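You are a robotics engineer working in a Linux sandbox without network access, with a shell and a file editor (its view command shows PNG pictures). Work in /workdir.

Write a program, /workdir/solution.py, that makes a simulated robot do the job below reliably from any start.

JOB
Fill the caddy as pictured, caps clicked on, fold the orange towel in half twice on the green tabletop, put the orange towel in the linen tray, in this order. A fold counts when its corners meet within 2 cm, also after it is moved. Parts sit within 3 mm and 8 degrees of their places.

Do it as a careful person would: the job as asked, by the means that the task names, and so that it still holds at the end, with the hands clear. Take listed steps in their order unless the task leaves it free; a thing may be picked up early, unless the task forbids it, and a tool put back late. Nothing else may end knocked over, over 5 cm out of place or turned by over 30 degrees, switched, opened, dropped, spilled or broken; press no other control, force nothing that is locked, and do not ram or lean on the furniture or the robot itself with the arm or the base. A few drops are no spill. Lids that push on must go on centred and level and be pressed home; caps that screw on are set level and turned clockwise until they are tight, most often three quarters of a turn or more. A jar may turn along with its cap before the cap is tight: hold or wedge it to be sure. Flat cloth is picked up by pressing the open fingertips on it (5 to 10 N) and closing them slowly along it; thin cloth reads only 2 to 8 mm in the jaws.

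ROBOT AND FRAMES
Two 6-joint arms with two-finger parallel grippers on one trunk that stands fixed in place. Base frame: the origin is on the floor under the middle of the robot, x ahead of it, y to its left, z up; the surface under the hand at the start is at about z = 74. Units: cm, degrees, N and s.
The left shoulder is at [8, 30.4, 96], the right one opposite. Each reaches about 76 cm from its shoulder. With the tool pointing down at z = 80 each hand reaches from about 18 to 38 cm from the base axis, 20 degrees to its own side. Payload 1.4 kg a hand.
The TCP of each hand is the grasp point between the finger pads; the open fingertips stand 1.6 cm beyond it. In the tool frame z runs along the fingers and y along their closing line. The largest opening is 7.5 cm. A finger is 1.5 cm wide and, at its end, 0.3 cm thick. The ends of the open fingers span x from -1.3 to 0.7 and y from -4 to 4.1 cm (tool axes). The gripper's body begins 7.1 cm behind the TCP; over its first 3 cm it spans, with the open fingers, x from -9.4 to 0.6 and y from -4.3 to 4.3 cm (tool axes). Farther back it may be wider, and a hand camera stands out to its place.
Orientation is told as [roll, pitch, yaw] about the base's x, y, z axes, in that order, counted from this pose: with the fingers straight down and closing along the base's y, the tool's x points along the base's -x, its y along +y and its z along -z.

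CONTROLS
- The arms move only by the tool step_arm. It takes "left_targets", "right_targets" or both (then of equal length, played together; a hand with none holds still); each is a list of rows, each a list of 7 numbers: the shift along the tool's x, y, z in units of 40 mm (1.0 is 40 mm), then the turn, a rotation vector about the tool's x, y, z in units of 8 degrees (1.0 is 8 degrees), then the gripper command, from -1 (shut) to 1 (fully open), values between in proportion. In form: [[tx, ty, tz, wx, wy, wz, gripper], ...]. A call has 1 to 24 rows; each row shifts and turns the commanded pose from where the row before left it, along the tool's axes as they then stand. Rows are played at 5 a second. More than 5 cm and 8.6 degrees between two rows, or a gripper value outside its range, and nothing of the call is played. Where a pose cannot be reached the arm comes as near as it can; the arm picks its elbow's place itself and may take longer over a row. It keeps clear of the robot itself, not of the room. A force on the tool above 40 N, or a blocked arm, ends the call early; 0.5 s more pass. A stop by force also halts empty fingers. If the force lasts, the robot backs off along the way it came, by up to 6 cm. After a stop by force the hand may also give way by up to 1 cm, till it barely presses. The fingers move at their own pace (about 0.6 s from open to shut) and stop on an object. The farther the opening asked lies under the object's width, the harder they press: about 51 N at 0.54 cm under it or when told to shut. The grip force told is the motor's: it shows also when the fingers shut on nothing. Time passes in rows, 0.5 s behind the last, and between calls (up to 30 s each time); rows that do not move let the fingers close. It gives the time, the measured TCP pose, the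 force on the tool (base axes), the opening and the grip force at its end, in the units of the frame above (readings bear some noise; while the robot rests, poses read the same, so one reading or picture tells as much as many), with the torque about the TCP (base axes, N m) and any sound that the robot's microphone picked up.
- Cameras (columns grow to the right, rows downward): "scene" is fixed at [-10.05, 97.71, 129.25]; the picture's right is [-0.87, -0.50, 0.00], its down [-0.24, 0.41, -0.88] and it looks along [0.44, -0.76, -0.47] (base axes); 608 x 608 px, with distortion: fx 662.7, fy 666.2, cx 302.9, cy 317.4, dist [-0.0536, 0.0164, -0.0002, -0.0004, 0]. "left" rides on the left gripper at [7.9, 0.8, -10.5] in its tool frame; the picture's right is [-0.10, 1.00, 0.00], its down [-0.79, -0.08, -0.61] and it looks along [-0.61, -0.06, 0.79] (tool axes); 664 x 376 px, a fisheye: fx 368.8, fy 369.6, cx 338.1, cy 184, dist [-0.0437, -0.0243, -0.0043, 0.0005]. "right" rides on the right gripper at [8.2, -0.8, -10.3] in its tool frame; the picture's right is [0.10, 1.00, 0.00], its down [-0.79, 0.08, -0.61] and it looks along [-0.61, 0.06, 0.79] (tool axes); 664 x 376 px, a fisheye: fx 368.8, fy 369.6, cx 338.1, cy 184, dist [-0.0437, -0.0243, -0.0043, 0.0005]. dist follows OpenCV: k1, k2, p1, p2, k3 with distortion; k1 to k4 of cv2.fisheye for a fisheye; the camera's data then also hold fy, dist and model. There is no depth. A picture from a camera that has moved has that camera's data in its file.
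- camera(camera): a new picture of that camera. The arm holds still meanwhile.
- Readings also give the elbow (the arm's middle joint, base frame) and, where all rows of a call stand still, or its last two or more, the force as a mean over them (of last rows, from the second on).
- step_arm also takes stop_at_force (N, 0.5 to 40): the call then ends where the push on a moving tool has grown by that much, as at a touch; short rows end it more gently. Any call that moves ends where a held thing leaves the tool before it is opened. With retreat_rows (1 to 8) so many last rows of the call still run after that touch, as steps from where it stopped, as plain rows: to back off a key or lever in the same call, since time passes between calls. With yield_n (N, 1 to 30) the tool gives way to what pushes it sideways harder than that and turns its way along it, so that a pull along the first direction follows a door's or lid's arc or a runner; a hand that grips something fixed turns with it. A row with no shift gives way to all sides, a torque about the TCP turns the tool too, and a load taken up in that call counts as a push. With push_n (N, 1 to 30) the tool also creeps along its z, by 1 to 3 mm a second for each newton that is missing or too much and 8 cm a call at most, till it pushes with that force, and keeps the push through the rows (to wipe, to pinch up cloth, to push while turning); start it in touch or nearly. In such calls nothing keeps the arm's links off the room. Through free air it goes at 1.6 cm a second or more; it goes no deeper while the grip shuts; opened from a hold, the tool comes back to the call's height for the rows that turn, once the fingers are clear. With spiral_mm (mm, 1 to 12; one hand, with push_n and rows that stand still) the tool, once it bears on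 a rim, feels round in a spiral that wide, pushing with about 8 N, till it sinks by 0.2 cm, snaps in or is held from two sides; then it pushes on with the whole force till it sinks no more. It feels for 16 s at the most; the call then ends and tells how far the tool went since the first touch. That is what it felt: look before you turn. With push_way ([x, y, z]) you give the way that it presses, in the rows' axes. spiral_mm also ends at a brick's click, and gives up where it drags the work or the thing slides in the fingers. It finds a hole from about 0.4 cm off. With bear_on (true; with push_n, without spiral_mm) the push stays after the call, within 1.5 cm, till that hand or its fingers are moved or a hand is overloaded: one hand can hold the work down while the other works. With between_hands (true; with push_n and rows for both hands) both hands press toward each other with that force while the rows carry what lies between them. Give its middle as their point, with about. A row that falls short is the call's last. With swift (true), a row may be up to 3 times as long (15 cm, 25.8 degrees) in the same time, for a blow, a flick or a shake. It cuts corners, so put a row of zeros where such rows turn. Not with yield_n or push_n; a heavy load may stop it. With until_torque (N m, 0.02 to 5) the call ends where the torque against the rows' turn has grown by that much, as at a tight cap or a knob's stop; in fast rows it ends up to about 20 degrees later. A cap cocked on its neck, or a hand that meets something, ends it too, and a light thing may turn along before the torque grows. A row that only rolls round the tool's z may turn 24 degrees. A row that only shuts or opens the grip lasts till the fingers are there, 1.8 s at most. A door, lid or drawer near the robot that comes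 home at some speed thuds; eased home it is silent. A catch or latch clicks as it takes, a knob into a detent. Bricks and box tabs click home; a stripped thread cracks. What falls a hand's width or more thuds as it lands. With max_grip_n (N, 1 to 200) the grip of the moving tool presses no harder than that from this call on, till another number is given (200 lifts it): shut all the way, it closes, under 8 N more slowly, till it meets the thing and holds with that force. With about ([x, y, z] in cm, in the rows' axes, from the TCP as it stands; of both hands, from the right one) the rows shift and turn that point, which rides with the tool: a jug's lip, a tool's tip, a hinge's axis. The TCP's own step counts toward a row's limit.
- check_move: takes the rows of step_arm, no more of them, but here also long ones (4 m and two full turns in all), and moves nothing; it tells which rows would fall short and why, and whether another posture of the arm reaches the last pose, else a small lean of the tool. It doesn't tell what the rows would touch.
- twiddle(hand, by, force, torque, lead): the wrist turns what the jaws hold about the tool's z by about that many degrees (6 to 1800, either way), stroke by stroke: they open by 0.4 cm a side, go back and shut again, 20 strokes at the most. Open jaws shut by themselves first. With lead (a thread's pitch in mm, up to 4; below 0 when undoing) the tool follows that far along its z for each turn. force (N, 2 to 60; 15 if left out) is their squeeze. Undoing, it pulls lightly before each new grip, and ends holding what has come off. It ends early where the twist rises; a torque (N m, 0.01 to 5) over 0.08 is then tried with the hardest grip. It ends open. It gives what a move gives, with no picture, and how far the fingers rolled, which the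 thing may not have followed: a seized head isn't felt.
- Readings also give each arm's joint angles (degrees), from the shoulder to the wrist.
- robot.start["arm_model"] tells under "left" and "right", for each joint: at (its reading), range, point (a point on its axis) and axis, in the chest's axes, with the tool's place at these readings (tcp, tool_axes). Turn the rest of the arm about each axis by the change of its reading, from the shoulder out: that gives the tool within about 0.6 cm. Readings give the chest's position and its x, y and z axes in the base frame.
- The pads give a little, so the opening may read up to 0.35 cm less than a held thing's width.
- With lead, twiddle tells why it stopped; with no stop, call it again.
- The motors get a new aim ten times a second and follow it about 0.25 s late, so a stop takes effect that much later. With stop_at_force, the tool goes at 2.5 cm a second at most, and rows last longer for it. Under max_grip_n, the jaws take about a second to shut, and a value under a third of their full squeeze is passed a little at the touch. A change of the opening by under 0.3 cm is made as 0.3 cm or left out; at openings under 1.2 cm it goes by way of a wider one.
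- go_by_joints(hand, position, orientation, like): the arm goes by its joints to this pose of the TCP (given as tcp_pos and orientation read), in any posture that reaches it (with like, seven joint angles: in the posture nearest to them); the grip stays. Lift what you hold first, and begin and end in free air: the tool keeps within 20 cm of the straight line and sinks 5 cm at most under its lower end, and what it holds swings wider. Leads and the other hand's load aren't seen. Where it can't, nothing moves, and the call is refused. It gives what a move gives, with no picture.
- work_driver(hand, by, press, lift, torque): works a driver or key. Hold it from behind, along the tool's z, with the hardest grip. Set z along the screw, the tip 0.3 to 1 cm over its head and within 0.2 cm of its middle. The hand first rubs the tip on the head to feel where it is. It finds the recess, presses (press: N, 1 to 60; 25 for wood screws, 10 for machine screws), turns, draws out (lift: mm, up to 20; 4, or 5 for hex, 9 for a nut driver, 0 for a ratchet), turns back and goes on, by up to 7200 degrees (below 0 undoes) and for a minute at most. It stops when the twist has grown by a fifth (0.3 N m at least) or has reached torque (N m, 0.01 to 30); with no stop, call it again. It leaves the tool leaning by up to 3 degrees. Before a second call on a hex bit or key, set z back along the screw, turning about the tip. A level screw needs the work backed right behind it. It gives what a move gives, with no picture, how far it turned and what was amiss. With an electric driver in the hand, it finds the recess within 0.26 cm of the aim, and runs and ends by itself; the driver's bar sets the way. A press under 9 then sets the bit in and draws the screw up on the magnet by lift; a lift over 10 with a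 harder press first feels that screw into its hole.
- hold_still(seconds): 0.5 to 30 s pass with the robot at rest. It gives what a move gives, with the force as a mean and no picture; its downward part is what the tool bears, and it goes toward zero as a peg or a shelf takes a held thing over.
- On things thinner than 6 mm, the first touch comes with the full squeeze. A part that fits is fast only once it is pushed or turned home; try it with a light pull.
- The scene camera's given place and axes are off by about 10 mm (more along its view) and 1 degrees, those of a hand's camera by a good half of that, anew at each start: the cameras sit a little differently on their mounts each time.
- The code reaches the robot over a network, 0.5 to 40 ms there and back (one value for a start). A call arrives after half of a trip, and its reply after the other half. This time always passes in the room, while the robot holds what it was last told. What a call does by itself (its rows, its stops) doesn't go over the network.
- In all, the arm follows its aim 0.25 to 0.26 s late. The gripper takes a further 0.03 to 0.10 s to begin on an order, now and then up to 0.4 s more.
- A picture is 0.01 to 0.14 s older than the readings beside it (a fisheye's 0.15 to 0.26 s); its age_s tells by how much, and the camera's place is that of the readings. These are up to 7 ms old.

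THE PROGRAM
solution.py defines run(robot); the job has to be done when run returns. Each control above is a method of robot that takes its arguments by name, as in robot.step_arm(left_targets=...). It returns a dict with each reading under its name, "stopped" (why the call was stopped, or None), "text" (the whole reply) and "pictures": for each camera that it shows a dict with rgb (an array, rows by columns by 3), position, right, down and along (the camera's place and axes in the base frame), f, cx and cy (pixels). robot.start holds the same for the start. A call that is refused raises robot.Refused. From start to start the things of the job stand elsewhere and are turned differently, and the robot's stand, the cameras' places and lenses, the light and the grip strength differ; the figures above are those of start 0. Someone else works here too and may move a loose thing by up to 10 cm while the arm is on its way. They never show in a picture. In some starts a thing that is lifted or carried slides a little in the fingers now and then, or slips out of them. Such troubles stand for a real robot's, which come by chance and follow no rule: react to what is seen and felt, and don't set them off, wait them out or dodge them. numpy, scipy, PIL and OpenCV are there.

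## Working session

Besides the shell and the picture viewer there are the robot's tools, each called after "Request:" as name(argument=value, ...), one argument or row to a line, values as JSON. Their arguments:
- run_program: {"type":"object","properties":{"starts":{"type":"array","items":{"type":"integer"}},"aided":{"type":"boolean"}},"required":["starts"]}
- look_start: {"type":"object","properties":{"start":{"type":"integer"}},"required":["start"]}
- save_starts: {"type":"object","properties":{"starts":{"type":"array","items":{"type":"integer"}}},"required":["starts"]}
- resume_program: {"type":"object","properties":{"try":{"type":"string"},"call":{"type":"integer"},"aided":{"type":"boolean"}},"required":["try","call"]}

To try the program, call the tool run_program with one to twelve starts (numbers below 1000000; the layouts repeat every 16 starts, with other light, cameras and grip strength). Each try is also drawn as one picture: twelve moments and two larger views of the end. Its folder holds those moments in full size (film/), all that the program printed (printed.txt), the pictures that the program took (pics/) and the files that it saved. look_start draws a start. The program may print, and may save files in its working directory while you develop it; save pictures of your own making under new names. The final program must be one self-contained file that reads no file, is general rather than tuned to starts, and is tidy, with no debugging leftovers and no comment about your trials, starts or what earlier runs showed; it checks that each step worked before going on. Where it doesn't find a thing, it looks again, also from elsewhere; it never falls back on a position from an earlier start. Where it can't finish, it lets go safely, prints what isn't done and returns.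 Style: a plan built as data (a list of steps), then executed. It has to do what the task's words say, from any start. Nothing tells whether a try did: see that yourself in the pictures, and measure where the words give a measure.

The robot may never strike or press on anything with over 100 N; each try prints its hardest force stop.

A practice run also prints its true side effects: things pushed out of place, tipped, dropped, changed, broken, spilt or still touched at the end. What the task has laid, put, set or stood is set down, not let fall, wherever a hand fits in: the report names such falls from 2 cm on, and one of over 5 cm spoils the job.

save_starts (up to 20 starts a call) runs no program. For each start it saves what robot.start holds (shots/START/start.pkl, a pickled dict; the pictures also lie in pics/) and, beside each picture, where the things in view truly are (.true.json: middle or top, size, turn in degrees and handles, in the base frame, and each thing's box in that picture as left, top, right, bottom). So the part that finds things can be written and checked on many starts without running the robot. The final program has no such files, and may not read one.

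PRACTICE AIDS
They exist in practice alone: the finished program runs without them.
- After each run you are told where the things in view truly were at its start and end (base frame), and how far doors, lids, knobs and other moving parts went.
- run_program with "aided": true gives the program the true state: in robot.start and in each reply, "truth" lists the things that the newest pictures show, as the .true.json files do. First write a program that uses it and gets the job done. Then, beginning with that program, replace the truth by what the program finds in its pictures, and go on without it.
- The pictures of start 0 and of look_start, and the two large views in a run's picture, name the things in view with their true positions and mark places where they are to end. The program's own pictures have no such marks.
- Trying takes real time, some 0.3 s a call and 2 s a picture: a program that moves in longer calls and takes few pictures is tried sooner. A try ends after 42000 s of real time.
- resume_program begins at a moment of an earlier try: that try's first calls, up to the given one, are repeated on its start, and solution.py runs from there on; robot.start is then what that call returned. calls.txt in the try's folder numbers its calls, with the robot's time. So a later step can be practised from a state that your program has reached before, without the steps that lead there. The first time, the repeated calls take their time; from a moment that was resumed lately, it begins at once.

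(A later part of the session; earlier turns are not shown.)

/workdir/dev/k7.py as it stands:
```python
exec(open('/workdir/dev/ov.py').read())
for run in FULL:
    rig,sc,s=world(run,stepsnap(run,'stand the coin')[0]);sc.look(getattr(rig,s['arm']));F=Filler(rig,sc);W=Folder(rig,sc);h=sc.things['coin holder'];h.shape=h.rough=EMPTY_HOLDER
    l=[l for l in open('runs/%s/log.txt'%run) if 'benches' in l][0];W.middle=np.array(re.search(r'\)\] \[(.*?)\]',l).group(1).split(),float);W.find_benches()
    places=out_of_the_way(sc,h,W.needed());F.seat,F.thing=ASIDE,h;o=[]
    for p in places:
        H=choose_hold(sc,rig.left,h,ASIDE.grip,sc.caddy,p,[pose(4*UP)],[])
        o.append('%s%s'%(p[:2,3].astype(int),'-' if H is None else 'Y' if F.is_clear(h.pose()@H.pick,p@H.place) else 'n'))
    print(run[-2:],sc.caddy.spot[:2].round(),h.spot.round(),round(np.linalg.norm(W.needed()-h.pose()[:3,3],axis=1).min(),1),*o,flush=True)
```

```bash
cd /workdir && cat src/60_parts.py
```

```text
# ---------------------------------------------------------------- filling the caddy

SURVEY = [(36, 28, 96, 0, 0), (22, 46, 98, 0, 0), (23, 14, 98, 0, 0), (30, 40, 98, 0, 80), (30, 22, 98, 0, -70),
          (40, 50, 96, -10, 0), (42, 8, 96, -10, 0), (28, 22, 98, 0, 95), (24, 54, 98, 5, 35), (26, 4, 96, 0, -30)]
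PARK = {"left": (30, 44, 99, -10, 0), "right": (28, -42, 99, -10, 0)}
LIFT, LOW_LIFT = 3.0, 1.2
PECKS = [0, -0.1, 0.1, 0, -0.22, 0.22, 0]

# The toe's way in: how far it is drawn past its place, how far it dips under the rim, and the share of the lean.
TOE_FIRST = [(-0.38, 0.1, 1), (-0.33, 0.4, 1), (-0.1, 0.45, 1), (0.13, 0.48, 1), (0.33, 0.5, 1),
             (0.33, 0.55, 0.75), (0.28, 0.62, 0.5), (0.22, 0.7, 0.25), (0.15, 0.82, 0)]

# A seat: what goes in, onto what and where, how it is taken, how far below the rim it ends, the point of its
# bottom that goes in first, the lean (degrees about x and y) that makes that point the lowest, the way it is
# then drawn against the wall, and whether it clicks.
Seat = namedtuple("Seat", "thing base at grip depth toe lean draw clicks", defaults=((0, 0, 0),) * 3 + (False,))


def station(x, y, z, pitch, yaw):
    return pose((x, y, z), tool_axes(0, pitch, yaw))


def park(rig, arm):
    """Take a hand out of the way, and aim it afresh, since its aim drifts over many rows."""
    place = station(*PARK[arm.name])
    if arm.adrift or arm.opening < WIDEST or norm(difference(arm.pose(), place)[:3]) > 2:
        rig.travel(arm, place, 93.0, WIDEST)
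        arm.adrift = True
        rig.settle(arm)


def clicked(sounds):
    return "snap" in sounds or "click" in sounds


class Filler:
    """Takes the loose parts with the left hand and seats them."""

    def __init__(self, rig, scene):
        self.rig, self.scene, self.arm = rig, scene, rig.left
        self.seat = self.thing = self.base = self.hold = self.home = self.holder_was = None

    def begin(self):
        park(self.rig, self.rig.right)
        self.survey()

    def finish(self):
        for arm in self.rig.arms:
            park(self.rig, arm)

    def look(self, wanted=None):
        view = self.scene.look(self.arm)
        for thing in self.scene.held_by(self.arm):
            if not self.is_holding():
                raise Trouble(f"the {thing.name} has left the fingers")
            self.scene.measure_held(view, thing)
        return self.scene.update(view, wanted)

    def is_holding(self):
        return self.arm.width > max(0.07, self.hold.width - 0.6) and self.arm.width < self.hold.width + 0.35

    def survey(self, wanted=None, least=3):
        """Look over the table from one place after another, and closely at each hint, until the things are found."""
        scene, arm = self.scene, self.arm
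        places = [station(*place) for place in SURVEY if arm.reaches(station(*place))]
        for count in range(24):
            missing = [thing for thing in wanted or scene.things.values() if not thing.found and thing is not scene.tray]
            if count >= least and not missing:
                return
            if count == max(least, 1):
                scene.glance()
            hinted = [thing.holder or thing for thing in missing if (thing.holder or thing).hints]
            if count >= least and hinted and count % 3 < 2:
                spot = hinted[0].hints.pop(0)
                hinted[0].hints = [other for other in hinted[0].hints if norm((other - spot)[:2]) > 3]
                try:
                    place = vantage(scene, arm, vec(*spot[:2], TABLE_Z + hinted[0].height / 2), CRUISE + 2, -15)
                except Trouble:
                    continue
            elif places:
                place = places.pop(0)
            else:
                continue
            self.rig.travel(arm, place, 93.0, WIDEST)
            self.look()

    def fill(self, seat):
        """Seat a part, starting over when it was moved, has slipped or does not go in."""
        self.seat, self.thing, self.base = seat, self.scene.things[seat.thing], self.scene.things[seat.base]
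        if self.base is not self.scene.caddy and not self.base.seated:
            raise Trouble(f"the {self.base.name} is not in its place")
        tried, staged = [], False
        for _ in range(8):
            self.survey([self.thing, self.base], 0)
            if not (self.thing.found and self.base.found):
                raise Trouble(f"the {self.thing.name} is not to be found")
            try:
                rim = seat.depth * UP
                ways_in = [pose(rim + 3 * UP), self.leant(rim + UP, 1), self.leant(rim - 0.5 * UP, 1)]
                hold = choose_hold(self.scene, self.arm, self.thing, seat.grip, self.base,
                                   self.base.pose() @ pose(seat.at), ways_in, tried)
                if hold is None or (hold.cost > 3.0 and not staged):
                    staged = True
                    self.stage(tried)
                    continue
                self.take(hold, tried)
                self.bring()
                self.insert()
                fast = seat.clicks and self.press()
                self.release(self.base, pose(seat.at))
                self.check(fast)
                return
            except Trouble as trouble:
                print(f"{self.thing.name}: {trouble}")
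                self.recover()
        raise Trouble(f"the {self.thing.name} would not go into its place")

    def stage(self, tried):
        """Move a thing that no one grip can take to its seat to where it is easier to get at."""
        spots = free_spots(self.scene, self.thing)[::3]
        self.carry([on_table(*spot[:2], yaw) for spot, yaw in zip(spots, (0, 30, -30, 60, -60, 0))], tried)

    def carry(self, places, tried, lift=LIFT):
        """Set the thing down at one of some places, if possible one with a clear way to it, and return that place."""
        holds = [choose_hold(self.scene, self.arm, self.thing, self.seat.grip, self.scene.caddy, place, [pose(4 * UP)], tried)
                 for place in places]
        ways = [(hold, place) for hold, place in zip(holds, places) if hold]
        if not ways:
            raise Trouble("the hand has no room to take it")
        hold, place = max(ways, key=lambda way: self.is_clear(self.thing.pose() @ way[0].pick, way[1] @ way[0].place))
        self.take(hold, tried, lift)
        self.home = None, None, place @ pose(R=self.upright())
        self.set_down()
        tried.clear()
        return place

    def is_clear(self, start, end):
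        """Whether the hand can take the thing straight from one pose to another, low over the table."""
        way = np.array([blend(start, end, share) for share in np.linspace(0, 1, 25)])
        return (self.scene.room(self.thing)(way[:, :3, 3]).min() > 3.5 and self.arm.reaches(*way, margin=1.0)
                and min(clearance(self.scene, T, 4.0, (self.thing,)) for T in way) > 0.8)

    def shift_holder(self, places):
        """Stand the coin's holder at one of some places, and see that it is there."""
        self.seat, self.thing, self.base = ASIDE, self.scene.things[ASIDE.thing], self.scene.caddy
        tried = []
        for _ in range(6):
            self.survey([self.thing], 0)
            if not self.thing.found:
                break
            try:
                goal = self.carry(places, tried, LOW_LIFT)[:3, 3]
                self.rig.travel(self.arm, vantage(self.scene, self.arm, goal, CRUISE - 2), CRUISE - 2, WIDEST)
                if self.spots(self.thing) and norm(self.thing.pose()[:3, 3] - goal) < 2:
                    return
            except Trouble as trouble:
                print(f"{self.thing.name}: {trouble}")
                self.recover()
        raise Trouble(f"the {self.thing.name} could not be moved")

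    def make_room(self, needed):
        """Stand the coin's holder aside if it is near some points of the table."""
        holder = self.scene.things[ASIDE.thing]
        if self.scene.things["coin"].holder is not holder:
            holder.shape = holder.rough = EMPTY_HOLDER
        self.survey([holder], 0)
        if holder.found and np.linalg.norm(needed - holder.pose()[:3, 3], axis=1).min() < 7:
            self.holder_was = holder.pose() if self.holder_was is None else self.holder_was
            self.shift_holder(out_of_the_way(self.scene, holder, needed))

    def put_back(self):
        if self.holder_was is not None:
            park(self.rig, self.rig.right)
            self.shift_holder([self.holder_was])

    def take(self, hold, tried, lift=LIFT):
        """Close in on the thing, looking at each stage, grip it and lift it."""
        rig, scene, arm, thing, grip = self.rig, self.scene, self.arm, self.thing, self.seat.grip
        self.hold = hold
        planned = thing.pose()
        tried.append((planned @ hold.pick)[:3, :3])
        _, pitch, yaw = tool_angles(tried[-1])
        rig.travel(arm, vantage(scene, arm, apply(planned, (0, 0, thing.height / 2)), CRUISE, pitch, yaw), CRUISE, WIDEST)
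        for stage, rise in enumerate((thing.height - grip.height + 2.2, 0.0, 0.0)):
            if not self.spots(thing) and (not thing.found or (stage == 0 and len(tried) < 3)):
                raise Trouble("it does not show where it was")
            drift = difference(thing.pose(), planned)
            if norm(drift[:3]) > 1.2 or norm(drift[3:]) > 0.2:
                tried.clear()
                raise Trouble("it has been moved")
            target = shifted(thing.pose() @ hold.pick, rise * UP)
            if stage == 0:
                rig.travel(arm, target, CRUISE, hold.opening)
            elif stage == 1:
                rig.move(arm, target, 1.0, rest=2)
            else:
                rig.trim(arm, target, within=0.12)
                rig.trim(arm, target, within=0.3)
        rig.set_jaws([arm], 0.0, rest=5, max_grip_n=grip.force)
        note("took", arm.width, vec(*hold.gaps, hold.cost), tool_angles(arm.pose()[:3, :3]), tool_angles((self.base.pose() @ hold.place)[:3, :3]), apply(inverse(arm.pose()), thing.pose()[:3, 3]) - inverse(hold.pick)[:3, 3])
        if not self.is_holding():
            if thing.holder is None:
                scene.forget(thing, thing.spot.copy(), 0.4, 4.0)
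            raise Trouble("the fingers missed it")
        self.home = thing.holder, thing.offset, thing.pose()
        offset = inverse(arm.pose()) @ thing.pose()
        if thing.period:
            across = max((sign * axis for axis in offset[:3, :2].T for sign in (1, -1)), key=lambda axis: axis[1])
            offset = nudged(offset, np.r_[0, 0, 0, cross(across, vec(0, 1, 0))])
        offset[1, 3] -= apply(offset, (0, 0, grip.height))[1]
        thing.put_on(arm, offset)
        rig.move(arm, shifted(arm.pose(), lift * UP), 1.0, rest=2)
        self.look()

    def spots(self, thing):
        """Look, and tell whether the thing showed."""
        if thing.holder is None or thing.holder.name == "coin holder":
            return (thing.holder or thing) in self.look(thing.holder or thing)
        view = self.scene.look(self.arm)
        unmasked = view.copy()
        self.scene.update(view)
        unmasked.pose = view.pose
        return self.scene.measure_seated(unmasked, thing)

    def carrying_level(self):
        return max(CRUISE, CRUISE - 2.5 + self.arm.pose()[2, 3] - self.thing.pose()[2, 3])

    def leant(self, shift, leaning):
        """The thing's pose in its seat's frame, for a shift of its toe and a share of its lean."""
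        return pose(vec(*self.seat.toe) + shift, rot(np.radians(self.seat.lean) * leaning)) @ pose(-vec(*self.seat.toe))

    def upright(self):
        """How the thing will be turned in its seat."""
        R = (self.hold.place @ inverse(self.hold.pick))[:3, :3]
        return R if self.thing.name == "coin" else turn_z(bearing(R[:, 0]))

    def hand_for(self, shift, leaning=0.0):
        seated = self.base.pose() @ pose(self.seat.at) @ self.leant(shift, leaning) @ pose(R=self.upright())
        return seated @ inverse(self.thing.offset)

    def foot(self):
        """Where the thing is, from its seat."""
        return apply(inverse(self.base.pose()), self.thing.pose()[:3, 3]) - self.seat.at

    def lower(self, shift, leaning=0.0, step=0.4, rest=0):
        self.rig.creep(self.arm, self.hand_for(shift, leaning), self.thing.offset[:3, 3], step, rest=rest)

    def bring(self):
        self.rig.travel(self.arm, self.hand_for((0, 0, self.seat.depth + 3.0)), self.carrying_level())
        self.look(self.scene.caddy)

    def insert(self):
        """Lower the thing into its seat. It goes in toe first, is drawn against the wall and stood up.

        Where it meets the rim, lift it, look again and try a little aside. A touch from below turns the wrist
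        forward, so what is not drawn in is offered a little short.
        """
        arm, rim, way = self.arm, self.seat.depth * UP, vec(*self.seat.draw)
        probe, short = max(-0.1, self.seat.depth - 1.5) * UP, 0.0 if way.any() else -0.2
        for peck in PECKS:
            aside = vec(short, peck, 0)
            start = aside - 0.38 * way + rim
            self.lower(start + UP, 1, 0.7, rest=2)
            self.look()
            self.lower(start + 0.35 * UP, 1)
            if way.any():
                poses = [self.hand_for(aside + slide * way + rim - dip * UP, lean) for slide, dip, lean in TOE_FIRST]
                self.rig.play({arm: arm.along(poses + [self.hand_for(aside + 0.08 * way + probe)])}, rest=2)
            else:
                self.rig.trim(arm, self.hand_for(start + 0.15 * UP), self.thing.offset[:3, 3], 0.16)
                self.lower(aside + probe, step=0.3, rest=2)
            self.look()
            x, y, z = self.foot()
            note("peck", aside, "seen", self.foot(), round(tilt_of(self.thing.pose()), 1), arm.force)
            sunk, tilt = self.seat.depth - z, tilt_of(self.thing.pose() @ pose(R=self.upright().T))
            if sunk > 0.9 or (sunk > 0.45 and math.hypot(x, y) < 0.5 and tilt < 4):
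                if probe[2] > 0:
                    self.lower(vec(x, y, -0.1))
                return
            short = float(np.clip(short - 0.15 * np.sign(x) * (abs(x) > 0.45), -0.5, 0.2))
            self.lower(aside + rim + 1.8 * UP, step=0.8)
        raise Trouble("it does not go in")

    def press(self):
        """Press straight down, harder and harder. Returns whether it clicked."""
        rig, arm = self.rig, self.arm
        rig.heard, rest = "", arm.here
        rig.set_jaws([arm], 0.0, max_grip_n=45)
        try:
            for push in (8, 14, 20, 25, 30, 34):
                rig.play({arm: [rest] * 2}, push=-push * UP, rest=2)
                note("press", push, self.foot(), arm.force, rig.heard)
                if clicked(rig.heard):
                    break
            rig.play({arm: [rest] * 3})
        except Stopped as stop:
            print(f"{self.thing.name}: {stop}")
        return clicked(rig.heard)

    def release(self, holder, offset):
        self.thing.put_on(holder, offset)
        self.rig.set_jaws([self.arm], min(WIDEST, self.arm.width + 0.7), rest=3)
        self.rig.rise(self.arm, max(CRUISE, self.arm.pose()[2, 3] + 5))

    def check(self, fast):
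        """See that the thing sits in its place. One that lies on the rim stays known as it lies there."""
        thing = self.thing
        middle = apply(thing.pose(), (0, 0, thing.height / 2))
        for pitch, yaw in ((-15, 0), (-10, -45), (-10, 45)):
            self.rig.travel(self.arm, vantage(self.scene, self.arm, middle, CRUISE, pitch, yaw), CRUISE, WIDEST)
            if self.spots(thing):
                x, y, z = self.foot()
                note("check", self.foot(), round(tilt_of(thing.pose()), 1), thing.offset[:3, 0], fast)
                astray = math.hypot(x, y) > 0.35 + 0.3 * self.seat.depth or z > 0.2 + 0.23 * self.seat.depth
                if not fast and (astray or tilt_of(thing.pose()) > 6):
                    raise Trouble("it sits askew")
                break
        else:  #D
            note("check failed")
        if self.seat.clicks and not fast:
            raise Trouble("it has not clicked")
        thing.put_on(self.base, pose(self.seat.at), seated=True)

    def set_down(self):
        """Put what the hand holds where it is at home."""
        rig, arm, thing = self.rig, self.arm, self.thing
        holder, offset, place = self.home
        try:
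            goal = place @ inverse(thing.offset)
            if self.is_clear(arm.pose(), goal) and not arm.adrift:
                rig.move(arm, shifted(goal, LOW_LIFT * UP), 1.5, rest=2)
            else:
                rig.travel(arm, shifted(goal, 4 * UP), self.carrying_level())
            self.scene.measure_held(self.scene.look(arm), thing)
            rig.move(arm, shifted(place @ inverse(thing.offset), -0.15 * UP), 0.5, rest=1)
        except Trouble as trouble:
            print(f"{thing.name}: {trouble}")
        if holder is None:
            self.scene.forget(thing, (*thing.pose()[:2, 3], bearing(thing.pose()[:3, 0])), 0.4, 4.0)
        self.release(holder, offset)

    def recover(self):
        """Leave the hand empty and high. What it still holds is set down where it came from."""
        rig, arm, thing = self.rig, self.arm, self.thing
        if self.scene.held_by(arm) and self.is_holding():
            self.set_down()
            return
        if self.scene.held_by(arm):
            thing.hints = [vec(*thing.pose()[:2, 3], 0)]
            thing.lose()
        rig.set_jaws([arm], max(arm.width, self.hold.opening) if self.hold else WIDEST)
        rig.rise(arm, CRUISE)


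BOTTLE_GRIP = Grip(6.6, PAD, {None: 3.8}, 20, 1.2, -10)
CAP_GRIP = Grip(1.3, PAD, {None: 2.7}, 25, 1.0, -10)
ASIDE = Seat("coin holder", None, None, Grip(0.85, PAD, {0: HOLDER_FOOT}, 20, 2.0, -5), 0.0)
SEATS = [*(Seat(f"{name} bottle", "caddy", (*at, FLOOR), BOTTLE_GRIP, 2.57, (-1.89, 0, 0), (0, -9, 0), (-1, 0, 0))
           for name, at in RINGS.items()),
         *(Seat(f"{name} cap", f"{name} bottle", (0, 0, COLLAR), CAP_GRIP, 1.16, (-0.95, 0, 0), (0, -9, 0), (1, 0, 0), True)
           for name in RINGS),
         Seat("soap", "caddy", (*SOAP_DISH, FLOOR), Grip(2.3, PAD, {0: 5.0, 90: 3.4}, 15, 1.0, -28, -25), 0.87,
              (-1.7, 2.5, 0), (-8, -12.5, 0), (-1, 0.7, 0)),
         Seat("brush", "caddy", (*BRUSH_DISH, FLOOR), Grip(2.3, PAD, {0: 6.4, 90: 2.4}, 15, 1.0, -28, -25), 0.87,
              (-1.2, 3.2, 0), (-6.3, -17, 0), (-1, 0.7, 0)),
         Seat("mug", "caddy", (*MUG_RING, FLOOR), Grip(5.6, PAD, {None: 4.85}, 12, 1.2, -20), 1.57,
              (-2.15, 0, 0), (0, -7, 0), (-1, 0, 0)),
         Seat("coin", "caddy", (*SLOT, FLOOR + 1.3), Grip(0.0, PAD + (0.4, 0, 1.05), {0: 0.2}, 15, 1.0, -15), 1.22)]
```

```bash
cd /workdir && cat src/78_bench.py src/90_plan.py src/50_reach.py
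```

```text
# ---------------------------------------------------------------- room for the towel

# A patch: the corners of what the cloth covers, and the places that the left hand and the right hand come to.
Patch = namedtuple("Patch", "corners left right")
SPREADING = Patch([(-5, 25), (-5, -25), (17, -22), (19, 22)], [(-11, 24), (15, 22)], [(-11, -24), (15, -22)])
FOLDING = Patch([(0, 25), (0, -25), (17, -25), (17, 25)], [(-3, 23), (17, 23)], [(-3, -23), (17, -23), (9, 18)])


def covered(patch):
    """Points all over a patch."""
    a, b, c, d = np.pad(patch.corners, ((0, 0), (0, 1)))
    return np.linspace(np.linspace(a, b, 17), np.linspace(d, c, 17), 7).reshape(-1, 3)


def find_bench(rig, room, patch):
    """The place on the table at which a patch has most room, within easy reach of the hands."""
    places, found = lattice((20, 58), (-32, 16), (TABLE_Z, TABLE_Z), 1.0)[:, None], []
    for yaw in range(-30, 41, 5):
        R = turn_z(yaw)
        gaps = room(places + covered(patch) @ R.T)
        cost = np.exp(-gaps / 2).max(axis=1) + np.exp(-gaps / 2).mean(axis=1) + abs(yaw) / 150
        for arm, stances in zip(rig.arms, (patch.left, patch.right)):
            points = places + np.pad(stances, ((0, 0), (0, 1))) @ R.T
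            x, y, _ = np.moveaxis(points - arm.kin.points[0], -1, 0)
            out, twist = np.hypot(x, y), arm.side * (np.degrees(np.arctan2(y, x)) - yaw)
            cost += (np.maximum(out - 44, 0) ** 2 / 400 + np.maximum(19 - out, 0) ** 2 / 30
                     + np.maximum(23 - points[..., 0], 0) ** 2 / 20 + np.maximum(twist - 18, 0) ** 2 / 500).sum(axis=1)
        found.append((cost.min(), on_table(*places[cost.argmin(), 0, :2], yaw)))
    return min(found, key=lambda entry: entry[0])[1]


def find_lane(arm, room):
    """The two ends of the longest clear way along which a hand can draw the towel over the table towards its own side."""
    found, steps = [], np.arange(0, 55, 2.0)
    for ahead, way in itertools.product(range(22, 37, 2), range(30, 101, 4)):
        points = vec(ahead, arm.side * (ahead - 44) / 2, TABLE_Z) + np.outer(steps, heading(arm.side * way))
        out = np.linalg.norm((points - arm.kin.points[0])[:, :2], axis=1)
        for count in range(18, len(steps)):
            lack = np.interp(steps[:count + 1] / steps[count], (0, 0.25, 0.55, 1), (4, 9, 9, 4)) - room(points[:count + 1])
            awkward = max(0, out[count] - 52, 22 - out[:count + 1].min())
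            found.append((steps[count] - 4 * max(0, lack.max()) - 0.1 * lack.max() - 3 * awkward, points[[0, count]]))
    return max(found, key=lambda entry: entry[0])[1]


def out_of_the_way(scene, thing, needed):
    """Places for a small thing that keep clear of some points, the nearest first."""
    spots = lattice((29, 50), (14, 62), (TABLE_Z, TABLE_Z), 3.0)
    spots = spots[(cdist(spots, needed).min(axis=1) > 10) & (scene.room(thing)(spots) > 6)]
    spots = spots[np.argsort(np.linalg.norm(spots - thing.pose()[:3, 3], axis=1))]
    return [on_table(*spot[:2], thing.spot[2]) for spot in spots[:8]]
# ---------------------------------------------------------------- the plan

# A step: its name, how it is done, how the hands are made safe when it fails, how often it may fail,
# the step that it builds on, and the step to go back to when the earlier work has come undone.
Step = namedtuple("Step", "name action recover tries needs restart", defaults=(2, None, None))


def plan(rig):
    scene = Scene(rig)
    filler, folder = Filler(rig, scene), Folder(rig, scene)
    return [
        Step("look over the table", filler.begin, filler.recover),
        *(Step(f"seat the {seat.thing}", functools.partial(filler.fill, seat), filler.recover) for seat in SEATS),
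        Step("find the towel", folder.survey, folder.recover),
        Step("slide the tray aside", folder.make_room, folder.recover, 2, "find the towel"),
        Step("stand the coin holder aside", lambda: filler.make_room(folder.needed()), filler.recover, 2, "find the towel"),
        Step("spread the towel", folder.spread, folder.recover, 8, "find the towel"),
        Step("fold the towel once", folder.fold_lengthwise, folder.recover, 5, "spread the towel", "spread the towel"),
        Step("fold the towel again", folder.fold_across, folder.recover, 5, "fold the towel once", "spread the towel"),
        Step("put the towel in the tray", folder.put_in_tray, folder.recover, 5, "fold the towel again", "slide the tray aside"),
        Step("see that the towel lies in the tray", folder.check_in_tray, folder.recover, 2, "put the towel in the tray"),
        Step("put the tray back", folder.put_back, folder.recover),
        Step("put the coin holder back", filler.put_back, filler.recover),
        Step("take the hands away", filler.finish, filler.recover),
    ]


def attempt(name, action):
    """Do something, and return what went wrong, if anything did."""
    try:
        action()
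    except Exception as trouble:
        print(f"{name}: {trouble}")
        note(" < ".join(f"{f.name}:{f.lineno}" for f in __import__("traceback").extract_tb(trouble.__traceback__)[::-1]))
        return trouble
    return None


def execute(steps):
    """Work through the steps. Returns the names of those that are not done."""
    names = [step.name for step in steps]
    done, failures, index = {None}, dict.fromkeys(names, 0), 0
    while index < len(steps):
        step, index = steps[index], index + 1
        if step.needs not in done:
            continue
        note("STEP", step.name)
        trouble = attempt(step.name, step.action)
        if trouble is None:
            done.add(step.name)
            continue
        attempt("let go", step.recover)
        failures[step.name] += 1
        if failures[step.name] < step.tries:
            index = names.index(step.restart if isinstance(trouble, Undone) else step.name)
            done -= set(names[index:])
    return [name for name in names if name not in done]


def run(robot):
    left_over = execute(plan(Rig(robot)))
    print("Not done: " + "; ".join(left_over) if left_over else "All done.")
# ---------------------------------------------------------------- room for the hand

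CRUISE = 90.0


@functools.lru_cache(maxsize=32)
def finger_points(opening):
    points = []
    for z in np.arange(1.65, -6.5, -0.8):
        back = np.interp(-z, (-1.65, 0.62, 2.9, 4.9, 5.6), (-0.75, -2.55, -4.7, -7.7, -9.6))
        thickness = np.interp(-z, (-1.65, 0.62, 3.0, 6.0), (0.3, 0.7, 1.6, 2.4))
        for x in np.linspace(back, 0.55, 2 + int(0.55 - back)):
            outer = opening / 2 + np.interp(x, (back, 0.55), (0.3 + 0.25 * thickness, thickness))
            points += [(x, side * y, z) for side in (1, -1) for y in (opening / 2, outer)]
    return np.array(points)


def clearance(scene, T, opening, between=()):
    """How near the hand at T comes to anything but the table. The fingers may touch what is between them."""
    body = apply(T, HAND_BODY)
    points = np.vstack([body, apply(T, finger_points(round(opening, 1)))])
    gaps = [from_trunk(points) - 0.5, body[:, 2].min() - TABLE_Z - 0.8]
    if scene.caddy.found:
        local = apply(inverse(scene.caddy.pose()), points)
        gaps.append(np.maximum(0.8 * (7.5 + 0.73 * local[:, 2] - local[:, 0]), -34 - local[:, 1]).min())
    for thing in scene.things.values():
        if thing.found and not isinstance(thing.holder, Arm):
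            local = apply(inverse(thing.pose()), body if thing in between else points)
            local = local[np.linalg.norm(local, axis=1) < 18]
            low = 2.1 if thing is scene.caddy else 0.0
            gaps += [piece.gap(local).min() for piece in thing.shape if len(local) and piece.high[2] > low]
    return min(gaps)


def bulk(arm, q):
    """Balls that make up an arm at these joint angles: their middles and radii."""
    T, joints, _ = arm.kin.chain(q)
    hand = apply(T, np.vstack([HAND_BODY, finger_points(5.0)[::4]]))
    links = np.vstack([np.linspace(joints[i], joints[i + 1], count) for i, count in ((2, 9), (3, 3), (4, 3))])
    return np.vstack([hand, links]), np.r_[np.zeros(len(hand)), np.full(len(links), 4.5)]


def apart(arm, T, other, q=None):
    """How far an arm with its hand at T keeps from the other arm."""
    joints = arm.joints_for(T)
    if joints is None:
        return -math.inf
    (mine, sizes), (theirs, their_sizes) = bulk(arm, joints), bulk(other, other.here if q is None else q)
    return (cdist(mine, theirs) - sizes[:, None] - their_sizes).min()


def facing(arm, point):
    """The hand's most natural yaw at a point."""
    return float(np.clip(0.6 * bearing(point - arm.kin.points[0]), -45, 45))


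def in_line_of_sight(scene, eye, point):
    """Whether neither the robot nor a tall thing stands between an eye and a point."""
    rays = unit(point + np.array([(0, 0, 0), (0, 0, TABLE_Z - point[2])]) - eye)
    solids = [(piece, np.eye(4)) for piece in FURNITURE]
    solids += [(piece, thing.pose()) for thing in scene.things.values() if thing.found and thing.height > 5
               and not isinstance(thing.holder, Arm) and norm((thing.pose()[:3, 3] - point)[:2]) > 2 for piece in thing.shape[:3]]
    return all(piece.entry(apply(inverse(T), eye), rays @ T[:3, :3]).min() > norm(point - eye) for piece, T in solids)


def vantage(scene, arm, point, height, pitch=-5.0, yaw=None):
    """A free pose, with the TCP at a height, from which the hand's camera has a point well in view."""
    yaw = facing(arm, point) if yaw is None else yaw
    choices = itertools.product((0, 15, -15, 30, -30, 50, -50, 75, -75, 100, -100), (0, 10, -10, -20, 20), (25, 18, 32), (0, 4))
    hidden = []
    for turn, lean, angle, rise in sorted(choices, key=lambda c: abs(c[0]) + 1.5 * abs(c[1]) + 2 * abs(c[2] - 25) + 6 * c[3]):
        R = tool_axes(0, pitch + lean, yaw + turn)
        eye, ray = R @ arm.mount[:3, 3], R @ vec(-math.sin(math.radians(angle)), 0, math.cos(math.radians(angle)))
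        if ray[2] < -0.3:
            T = pose(point - eye - ray * (point[2] - eye[2] - height - rise) / ray[2], R)
            clear = in_line_of_sight(scene, T[:3, 3] + eye, point)
            if (clear or not hidden) and clearance(scene, T, WIDEST) > 1.5 and arm.reaches(T):
                if clear:
                    return T
                hidden.append(T)
    if not hidden:
        raise Trouble(f"the {arm.name} hand finds no place to look at {point.round()} from")
    return hidden[0]


# A grip: the height of the point taken on the thing, that point in the tool's frame, the jaws' width for each
# turn of the hand against the thing (None: any turn), the squeeze, the room beside the fingers, the best pitch,
# and the steepest pitch at which a thing held by its ends goes in well.
Grip = namedtuple("Grip", "height point widths force room pitch steepest", defaults=(90,))

# A hold: the hand's poses in the frames of the thing and of its seat, and the jaws' width on it and before.
Hold = namedtuple("Hold", "pick place width opening gaps cost")


def comfort(gap):
    return float(np.interp(gap, (-1, 0, 0.5, 1.5), (-6, -2, -0.4, 0)))


def choose_hold(scene, arm, thing, grip, base, seat, ways_in, shunned=()):
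    """How to take a thing and seat it upright, with the most room for the hand at both ends.

    ways_in are the poses, in the seat's frame, that the thing passes on its way there.
    """
    thin, lying = thing.name == "coin", thing.pose()
    between = (thing, thing.holder, None if base is scene.caddy else base)

    def best(at, turn, roll, pitch, opening, tried=()):
        ranked, upright = [], bearing(at[:3, 0])
        for yaw in range(-120, 121, 10) if turn is None else [wrap(upright + turn)]:
            R = tool_axes(roll, pitch, yaw)
            T = pose(apply(at, (0, 0, grip.height)) - R @ grip.point, R)
            gap = clearance(scene, T, opening, between)
            repeats = sum(math.degrees(norm(rotvec(R @ other.T))) < 14 for other in tried)
            hidden = at is lying and not in_line_of_sight(scene, apply(T, arm.mount[:3, 3]) + 3 * UP, at[:3, 3] + UP)
            cost = abs(wrap(yaw - facing(arm, at[:3, 3]))) / 150 + 0.8 * repeats + 0.5 * hidden - comfort(gap)
            ranked.append((cost, gap, T))
        for cost, gap, T in sorted(ranked, key=lambda entry: entry[0]):
            passed = [shifted(T, 5 * UP)] if at is lying else [at @ way @ inverse(at) @ T for way in ways_in]
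            if gap > -0.6 and arm.reaches(T, *passed, margin=3.0):
                least = min(gap, clearance(scene, passed[-1], opening, between))
                return cost + comfort(gap) - comfort(least), least, inverse(at) @ T
        return math.inf, None, None

    def cheapest(entries):
        return min(entries, key=lambda entry: entry[0])

    def taken(turns, width, roll, pitches):
        entries = []
        for room, turn, pitch in itertools.product((grip.room, 0.55 * grip.room), turns, pitches):
            opening = min(WIDEST, width + 2 * room)
            cost, gap, T = best(lying, turn, roll, pitch, opening, shunned)
            entries.append((cost + 0.6 * (grip.room - room) + abs(pitch - grip.pitch) / 120, gap, T, opening))
        return cheapest(entries)

    options, pitches = [], range(30, -51, -5)
    any_way = taken((0, 180), grip.widths[0], 0, pitches) if thin else None
    for (turn, width), pitch in itertools.product(grip.widths.items(), pitches):
        turns = [None] if turn is None else [turn, turn + 180]
        for roll in range(-12, 13, 3) if thin else (0, 8, -8) if turn else (0,):
            cost, gap, place = cheapest(best(seat, way, roll, pitch, width + 0.5) for way in turns)
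            if place is not None:
                pick = any_way or taken(turns, width, roll, [pitch])
                cost += pick[0] + abs(pitch - grip.pitch) / 120 + abs(roll) / 30 + (0.3 if turn else 0.7 * (pitch > grip.steepest))
                options.append((cost, Hold(pick[2], place, width, pick[3], (pick[1], gap), cost)))
    cost, hold = min(options, key=lambda entry: entry[0], default=(math.inf, None))
    return hold if cost < math.inf else None


def free_spots(scene, thing):
    """Places on the table that are easy to reach, the clearest first."""
    others = np.array([other.pose()[:3, 3] for other in scene.things.values() if other.found and other is not thing])
    others = np.vstack([others, apply(scene.caddy.pose(), lattice((-6, 6), (-11, 11), (0, 0), 4))])
    spots = lattice((30, 42), (10, 50), (TABLE_Z, TABLE_Z), 2.0)
    room = np.linalg.norm((spots[:, None] - others)[..., :2], axis=2).min(axis=1)
    worth = np.minimum(room, 11) - 0.1 * np.linalg.norm(spots - thing.pose()[:3, 3], axis=1)
    return [spots[i] for i in np.argsort(-worth) if scene.may_lie_at(spots[i] + (-3, 3, 0))]
```

```bash
cd /workdir && cat src/20_arm.py && grep -n "def room" -A22 src/40_scene.py
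```

```text
# ---------------------------------------------------------------- arms

WIDEST = 7.5
PAD = vec(-0.12, 0.0, 0.9)
HAND_BODY = np.vstack([lattice((-10, 1), (-4.3, 4.3), (-6.8, -6.8)), lattice((-10, 1), (-4.3, 4.3), (-9, -9), 2.2),
                       lattice((-7, -1), (-2.9, 2.9), (-20, -11), 3), lattice((7.8, 10.6), (-2, 2), (-13, -10.2), 1.5),
                       lattice((0, 8), (-1, 1), (-12.5, -12.5), 2), lattice((-8, 1), (-6.2, 6.2), (-7.1, -7.1), 3.1)])


def from_trunk(points):
    """How far points keep from the platform and the columns that the arms stand on."""
    x, y, z = points[:, 0], np.abs(points[:, 1]), points[:, 2]
    platform = np.linalg.norm(np.maximum([x - 15.5, y - 45, z - 85], 0), axis=0)
    column = np.maximum(np.hypot(x - 7, y - 30.4) - 5.2, z - 104)
    return min(platform.min(), column.min())


class Kinematics:
    """One arm's joints as the robot describes them."""

    JOINTS = [0, 1, 3, 4, 5, 6]
    STRAIGHTEST = 19.0

    def __init__(self, model, chest):
        self.zero = np.array(model["at"])[self.JOINTS]
        self.limits = np.array(model["range"], float)[self.JOINTS]
        self.limits[2, 0] = self.STRAIGHTEST
        self.points = np.array(model["point"])[self.JOINTS] + chest
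        self.axes = unit(np.array(model["axis"])[self.JOINTS])
        self.tool = pose(np.array(model["tcp"]) + chest, squared(np.array(model["tool_axes"]).T))

    def chain(self, q):
        """The tool's pose, and each joint's point and axis."""
        R, t = np.eye(3), np.zeros(3)
        points, axes = np.empty((6, 3)), np.empty((6, 3))
        for i in range(6):
            points[i], axes[i] = R @ self.points[i] + t, R @ self.axes[i]
            R = R @ rot(self.axes[i] * math.radians(q[i] - self.zero[i]))
            t = points[i] - R @ self.points[i]
        return pose(t, R) @ self.tool, points, axes

    def forward(self, q):
        return self.chain(q)[0]

    def levers(self, q, point):
        """How a point riding with the tool moves, in cm for each radian of each joint."""
        T, points, axes = self.chain(q)
        return cross(axes, apply(T, point) - points).T

    def weight_torques(self, q):
        """Roughly what the arm's own weight puts on each joint, in N m."""
        T, points, axes = self.chain(q)
        middles = np.array([points[0], (points[1] + points[2]) / 2, (points[2] + points[3]) / 2,
                            (points[3] + points[4]) / 2, points[5], apply(T, (-4, 0, -9))])
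        weights = np.triu(np.tile(vec(0, 12, 10, 4.5, 4, 7), (6, 1)))
        arms = weights @ middles - weights.sum(axis=1, keepdims=True) * points
        return np.einsum("ij,ij->i", cross(arms, -UP), axes) / 100

    def solve(self, T, near, margin=0.0):
        """Joint angles for a tool pose, or None where it is out of reach."""
        low, high = self.limits[:, 0] + margin, self.limits[:, 1] - margin
        low[2] += 2 * margin
        q = np.clip(np.array(near, float), low, high)
        for _ in range(30):
            now, points, axes = self.chain(q)
            miss = np.r_[T[:3, 3] - now[:3, 3], 20 * cv2.Rodrigues(T[:3, :3] @ now[:3, :3].T)[0].ravel()]
            if norm(miss) < 0.004:
                return q
            J = np.vstack([cross(axes, now[:3, 3] - points).T, 20 * axes.T])
            step = np.degrees(np.linalg.solve(J.T @ J + 0.3 * np.eye(6), J.T @ miss))
            moved = np.clip(q + step * min(1.0, 30 / np.abs(step).max()), low, high)
            if np.abs(moved - q).max() < 1e-3 + 0.05 * min(np.abs(step).max(), 30):
                break
            q = moved
        return None


class Arm:
    """An arm's readings and commands, and how its true pose differs from them.

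    errors holds the camera's slip on its mount (6), the joints' offsets (6), their flex under
    weight (3) and further offsets that hold only near the present posture (6).
    """

    ERRORS = np.r_[np.zeros(12), 0.04, 0.06, 0.45, np.zeros(6)]
    SPREADS = vec(0.6, 0.5, 0.6, 0.6, 0.6, 0.6, 0.7, 1.2, 1.2, 2.2, 2.2, 2.2, 0.06, 0.1, 0.25,
                  0.15, 0.15, 0.2, 0.4, 0.4, 0.4)
    SLACK = vec(0.14, 0.08, 0.05, 0, 0.03, 0)
    STIFFNESS = vec(80, 80, 80, 10.5, 10.5, 10.5)
    WORTH_TURNING = vec(0.5, 1.3, 0.9, 0.5, 0.12, 1.5)

    def __init__(self, name, start):
        self.name, self.side = name, 1 if name == "left" else -1
        self.kin = Kinematics(start["arm_model"][name], vec(*start["chest position"]))
        self.errors = self.ERRORS.copy()
        self.lag = np.outer([-1, 0, 1], [0.2, 0.8, 0.55, 0.45, 0.3, 0.35])
        self.read(start)
        self.mount = inverse(self.kin.forward(self.q)) @ camera_pose(start["pictures"][name])
        self.opening, self.travelled, self.adrift = WIDEST, 0.0, True
        self.restart(self.q)

    def restart(self, aim):
        self.aim, self.goal = aim.copy(), aim.copy()
        self.way, self.lead, self.push = np.zeros(6, int), np.zeros(6), np.zeros(3)

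    def read(self, reply):
        coarse = np.array(reply[f"{self.name}_joint angles"])[Kinematics.JOINTS]
        told = pose(reply[f"{self.name}_tcp_pos"], tool_axes(*reply[f"{self.name}_orientation"]))
        fine = self.kin.solve(told, coarse, -5)
        self.q = coarse if fine is None else fine
        self.width, self.force = reply[f"{self.name}_width"], vec(*reply[f"{self.name}_force"])

    def bend(self, q, errors):
        return errors[6:12] + errors[15:] + np.r_[0, errors[12:15], errors[14], 0] * self.kin.weight_torques(q)

    def pose_at(self, q, errors=None):
        return self.kin.forward(q + self.bend(q, self.errors if errors is None else errors))

    def pose(self, errors=None):
        """Where the tool truly is."""
        return self.pose_at(self.here, errors)

    @property
    def here(self):
        return self.q - self.SLACK * self.way

    def camera(self, errors=None):
        errors = self.errors if errors is None else errors
        return self.pose(errors) @ nudged(np.eye(4), np.r_[errors[:3], np.radians(errors[3:6])]) @ self.mount

    def joints_for(self, T, near=None, margin=0.0):
        """The readings at which the tool is truly at T, or None."""
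        if near is None:
            turn = bearing(T[:3, 3] - self.kin.points[0])
            lean = math.atan2(T[:3, 2] @ heading(turn), -T[2, 2])
            yaw = bearing(-rot(lean * cross(UP, heading(turn))) @ T[:3, 0])
            near = vec(-self.side * turn, 20, 85, 70 - math.degrees(lean), 90, self.side * wrap(yaw - turn))
        true = self.kin.solve(T, near, -5)
        if true is None:
            return None
        q = true - self.bend(true - self.bend(true, self.errors), self.errors)
        inside = (q >= self.kin.limits[:, 0] + margin).all() and (q <= self.kin.limits[:, 1] - margin).all()
        return q if inside and q[2] >= Kinematics.STRAIGHTEST + 4 * margin else None

    def reaches(self, *poses, margin=2.5):
        for T in poses:
            q = self.joints_for(T, margin=margin)
            if q is None or from_trunk(apply(self.kin.forward(q), HAND_BODY)) < 0.5:
                return False
        return True

    def along(self, poses, start=None):
        """Joint angles for a run of poses."""
        path = [self.here if start is None else start]
        for T in poses:
            path.append(self.joints_for(T, path[-1], -1.0))
            if path[-1] is None:
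                raise Trouble(f"the {self.name} hand cannot reach {T[:3, 3].round(1)}")
        return path[1:]

    def line(self, T, step=3.0, start=None):
        """A straight path to T, from here or from the end of another path."""
        first = self.pose() if start is None else self.pose_at(start)
        count = steps_between(first, T, step)
        return self.along([blend(first, T, (i + 1) / count) for i in range(count)], start)

    def swing(self, T, start=None):
        """A path to T on which all joints turn evenly."""
        start = self.here if start is None else start
        end = self.joints_for(T)
        if end is None:
            raise Trouble(f"the {self.name} hand cannot reach {T[:3, 3].round(1)}")
        count = max(steps_between(self.pose_at(start), T, 3.6), math.ceil(np.abs(end - start).max() / 9))
        return [start + (end - start) * (i + 1) / count for i in range(count)]

    def creep(self, T, point, step):
        """A short path that brings a point of the tool to its place at T.

        A joint that turns back jumps, so none does for a small gain: the tool leans a little instead.
        """
        start, goal = self.here, self.along([T])[0]
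        need = goal - start
        held = (need * self.way < 0) & (np.abs(need) < self.WORTH_TURNING)
        low, high = np.where(held & (self.way > 0), -1e-4, -60.0), np.where(held & (self.way < 0), 1e-4, 60.0)
        _, _, axes = self.kin.chain(goal)
        J = np.vstack([self.kin.levers(goal, point) * [[1], [1], [0.6]], 3.0 * axes.T])
        change = lsq_linear(J, J @ need, (low, high)).x
        change[(change * self.way < 0) & (np.abs(change) < 0.12)] = 0
        count = steps_between(self.pose(), T, step)
        return [start + change * (i + 1) / count for i in range(count)]

    def aims(self, path, push):
        """Where to aim the joints along a path: ahead by their friction, and by their spring for a push."""
        aims, before, aim = [], self.here, self.aim
        for q, pushing in zip(path, np.linspace(self.push, push, len(path) + 1)[1:]):
            moving = np.abs(q - before) > 0.025
            way = np.where(moving, np.sign(q - before), self.way).astype(int)
            self.lead = np.where(way == self.way, self.lead, self.lag[way + 1, range(6)])
            spring = np.degrees(pushing @ self.kin.levers(q, PAD) / 100 / self.STIFFNESS)
            wanted = q + self.SLACK * way + self.lead + spring
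            aim = wanted if pushing.any() or self.push.any() else np.where(moving, wanted, aim)
            aims.append(np.clip(aim, self.kin.limits[:, 0] + 0.3, self.kin.limits[:, 1] - 0.3))
            self.way, self.push, self.goal, before = way, pushing, q, np.where(moving, q, before)
        return aims

    def astray(self):
        """Whether the tool stands far from where it was sent."""
        gap = difference(self.kin.forward(self.goal), self.kin.forward(self.q))
        return norm(gap[:3]) > 4.0 or math.degrees(norm(gap[3:])) > 14

    def rows_needed(self, old, new):
        for parts in itertools.count(1):
            poses = [self.kin.forward(q) for q in np.linspace(old, new, parts + 1)]
            gaps = [difference(b, a) for a, b in zip(poses, poses[1:])]
            if all(norm(gap[:3]) < 4.6 and math.degrees(norm(gap[3:])) < 8.0 for gap in gaps):
                return parts

    def row(self, aim, opening):
        step = difference(inverse(self.kin.forward(self.aim)) @ self.kin.forward(aim), np.eye(4))
        self.aim, self.opening = aim, opening
        return np.r_[step[:3] / 4, np.degrees(step[3:]) / 8, np.clip(2 * opening / WIDEST - 1, -1, 1)].tolist()

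    def learn_lag(self, moved):
        """Note how far each joint has stayed behind its aim."""
        seen, usual = self.aim - self.q, self.lag[self.way + 1, range(6)]
        self.lead = np.clip(seen, usual - 0.9, usual + 0.9)
        for joint in np.flatnonzero((np.abs(moved) > 1.5) & (self.way != 0)):
            self.lag[self.way[joint] + 1, joint] += 0.12 * (self.lead[joint] - usual[joint])


class Rig:
    """Moves the robot."""

    def __init__(self, robot):
        self.robot, self.heard = robot, ""
        self.arms = self.left, self.right = [Arm(name, robot.start) for name in HANDS]

    def take(self, reply):
        self.heard += str(reply.get("heard") or "")
        for arm in self.arms:
            before = arm.q
            arm.read(reply)
            arm.travelled += norm(arm.q - before)

    def settle(self, arm):
        """In free air, give an arm whose aim is unknown a known one again, about where it stands."""
        for shift in ((0, 0, 0), (0, 0, 2), (-3, 0, 0), (2, 0, -1)):
            T = shifted(arm.kin.forward(arm.q), shift)
            aim = arm.kin.solve(T, arm.q, 0.3)
            if aim is None or not arm.adrift:
                continue
            try:
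                reply = self.robot.go_by_joints(hand=arm.name, position=T[:3, 3].tolist(),
                                                orientation=tool_angles(T[:3, :3]).tolist(),
                                                like=np.insert(aim, 2, 0.0).tolist())
            except self.robot.Refused:
                note("refused", __import__("sys").exc_info()[1])
                continue
            self.take(reply)
            arm.adrift = bool(reply["stopped"])
            arm.restart(arm.q if arm.adrift else aim)

    def send(self, rows, **options):
        """Play each arm's rows. After an early stop the arms are aimed at where they stand."""
        count = len(next(iter(rows.values())))
        for first in range(0, count, 24):
            reply = self.robot.step_arm(**{f"{arm.name}_targets": rows[arm][first:first + 24] for arm in rows}, **options)
            self.take(reply)
            astray = "out of reach" in reply["text"] or (first + 24 >= count and any(arm.astray() for arm in rows))
            if astray:  #D
                note("ASTRAY", [line for line in reply["text"].splitlines() if "reach" in line], [arm.aim - arm.q for arm in rows])
            if reply["stopped"] or astray:
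                for arm in rows:
                    arm.restart(arm.q)
                    arm.adrift = True
                raise Stopped(reply["stopped"] or "the arm did not follow")

    def play(self, paths, opening=None, push=(0, 0, 0), rest=0, **options):
        """Run the arms along their paths, while the jaws go to an opening and the push grows to a force."""
        count = max(len(path) for path in paths.values())
        began = {arm: arm.q for arm in paths}
        plans = {}
        for arm, path in paths.items():
            aims = arm.aims(list(path) + [path[-1]] * (count - len(path)), vec(*push))
            openings = np.linspace(arm.opening, arm.opening if opening is None else opening, count + 1)[1:]
            plans[arm] = list(zip(aims, openings))
        rows = {arm: [] for arm in paths}
        for i in range(count + rest):
            steps = {arm: (arm.aim, *plan[min(i, count - 1)]) for arm, plan in plans.items()}
            parts = max(arm.rows_needed(old, aim) for arm, (old, aim, _) in steps.items())
            for arm, (old, aim, width) in steps.items():
                rows[arm] += [arm.row(old + (aim - old) * (k + 1) / parts, width) for k in range(parts)]
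        self.send(rows, **options)
        for arm in paths:
            if not arm.push.any():
                arm.learn_lag(arm.q - began[arm])

    def move(self, arm, T, step=3.0, **options):
        self.play({arm: arm.line(T, step)}, **options)

    def set_jaws(self, arms, opening, rows=1, rest=1, **options):
        """Open or shut the jaws with the aims left as they are."""
        widths = {arm: [*np.linspace(arm.opening, opening, rows + 1)[1:], *[opening] * rest] for arm in arms}
        try:
            self.send({arm: [arm.row(arm.aim, width) for width in widths[arm]] for arm in arms}, **options)
        except Stopped:
            if opening == 0 or any(abs(arm.width - opening) > 0.6 for arm in arms):
                raise

    def creep(self, arm, T, point=PAD, step=0.4, **options):
        self.play({arm: arm.creep(T, point, step)}, **options)

    def trim(self, arm, T, point=PAD, within=0.1, tries=2):
        """Work off what friction has left of the way to T."""
        for _ in range(tries):
            if norm((apply(T, point) - apply(arm.pose(), point)) * (1, 1, 0.4)) > within:
                self.creep(arm, T, point)

    def rise(self, arm, level):
        """Lift the hand to a level, straight up at first."""
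        now = arm.pose()
        if now[2, 3] < level - 0.5:
            path = arm.line(self.raised(arm, now, min(level, now[2, 3] + 5)), 2.0)
            self.play({arm: path + arm.line(self.raised(arm, now, level), 3.0, path[-1])})
        self.settle(arm)

    def travel(self, arm, T, level=90.0, opening=None, rest=2):
        """Go to T with the TCP no lower than the level on the way across."""
        if arm.adrift:
            self.rise(arm, level)
        now, path = arm.pose(), []
        if now[2, 3] < level - 0.5:
            path = arm.line(self.raised(arm, now, level))
        over = self.raised(arm, T, level)
        path += arm.swing(over, path[-1] if path else None)
        if over[2, 3] > T[2, 3]:
            path += arm.line(T, 2.5, path[-1])
        self.play({arm: path}, opening, rest=rest)

    @staticmethod
    def raised(arm, T, level):
        """A pose that the arm reaches straight above T, drawn in and leant if need be."""
        high = shifted(T, max(0.0, level - T[2, 3]) * UP)
        outward = unit((T[:3, 3] - arm.kin.points[0]) * (1, 1, 0))
        for lean in range(0, 40, 4):
            leant = nudged(high, np.r_[0, 0, 0, math.radians(lean) * cross(outward, UP)])
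            if arm.reaches(leant, margin=2.0):
                return leant
        return high
40:    def room(self, without=None):
41-        """A function that tells how far points lie inside the bare table, with one thing thought away."""
42-        free = ndimage.binary_fill_holes(ndimage.binary_opening(self.bare, np.ones((5, 5))))
43-        gaps = ndimage.distance_transform_edt(free) - ndimage.distance_transform_edt(~free) + 0.5 - free
44-        for thing in self.things.values():
45-            if thing.found and thing.holder is None and thing is not without:
46-                local = apply(inverse(thing.pose()), self.MAP.reshape(-1, 3))
47-                gaps = np.min([gaps] + [piece.gap(local - 9 * UP).reshape(gaps.shape) for piece in thing.shape[:2]], axis=0)
48-
49-        def inside(points):
50-            cells = np.moveaxis(points - self.MAP[0, 0], -1, 0)[1::-1]
51-            return ndimage.map_coordinates(gaps, cells, order=1, mode="nearest")
52-        return inside
53-
54-    def held_by(self, arm):
55-        return [thing for thing in self.things.values() if thing.holder is arm]
56-
57-    def rates(self, view, where, index):
58-        """How the pose at which something appears in a picture changes with the state."""
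59-        H, seen = np.zeros((6, len(self.mean))), where()
60-        for i in np.r_[view.arm.index, index].astype(int):
61-            self.mean[i] += 0.01
62-            H[:, i] = difference(view.pose @ inverse(view.arm.camera()) @ where(), seen) / 0.01
```

```bash
cd /workdir && time python3 dev/k7.py
```

```text
45 [55. 37.] [39. 25. 33.] 0.9 [44 53]n [47 53]n [41 56]Y [44 56]n [47 56]n [50 56]n [38 59]Y [41 59]Y
50 [49. 27.] [ 45.  12. -20.] 0.8 [41 44]n [44 47]n [47 47]n [41 47]n [50 47]n [44 50]n [47 50]n [41 50]n
55 [60. 26.] [50.  6. 25.] 1.0 [32 35]Y [32 38]Y [32 41]Y [32 44]Y [32 47]Y [35 50]Y [32 50]Y
64 [44. 36.] [ 27.  24. -11.] 1.1 [38 53]n [29 56]n [41 53]n [32 56]n [35 56]n [44 53]n [38 56]n [41 56]n
70 [50. 21.] [27.  6.  3.] 1.0 [44 41]n [47 41]n [44 44]n [50 41]n [47 44]n [50 44]n
65 [50. 37.] [ 33.  28. -25.] 2.8 [35 56]Y [38 56]n [41 56]n [44 56]n [32 59]Y [35 59]Y [29 59]Y [47 56]n
67 [51. 26.] [32. 18. -2.] 2.7 [41 44]n [44 44]n [47 44]n [41 47]n [44 47]n [50 44]n [47 47]n [41 50]n
68 [55. 31.] [51. 10. 11.] 1.7 [50 50]n [47 50]n [50 53]n [47 53]n
74 [59. 37.] [34. 16. -1.] 1.9 [29 35]Y [29 38]Y [32 41]Y [29 41]Y [32 44]Y [29 44]Y [32 47]Y [32 50]Y
72 [55. 32.] [ 43.  14. -23.] 0.3 [44 50]n [47 50]n [50 50]n [44 53]n [47 53]n [50 53]n [50 56]n
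75 [59. 32.] [52. 10. 18.] 1.0 [50 50]n [50 53]n
73 [62. 31.] [ 43.  10. -31.] 0.4 [32 29]Y [32 32]Y [32 35]Y [35 41]Y [35 44]Y [35 47]Y [35 50]Y [38 53]Y
76 [51. 21.] [ 48.   1. -20.] 1.0 [47 41]n [50 41]n [47 44]n [50 44]n
78 [46. 36.] [29. 15. 36.] 0.5 [29 56]Y [32 56]Y [35 56]n [38 56]n [41 56]n [44 56]n [29 59]Y [32 59]Y
79 [50. 31.] [37. 20.  0.] 6.3 [41 50]n [44 50]n [47 50]n [50 50]n [41 53]n [44 53]n [47 53]n [50 53]n
real	0m43.264s
user	0m42.596s
sys	0m0.404s
```

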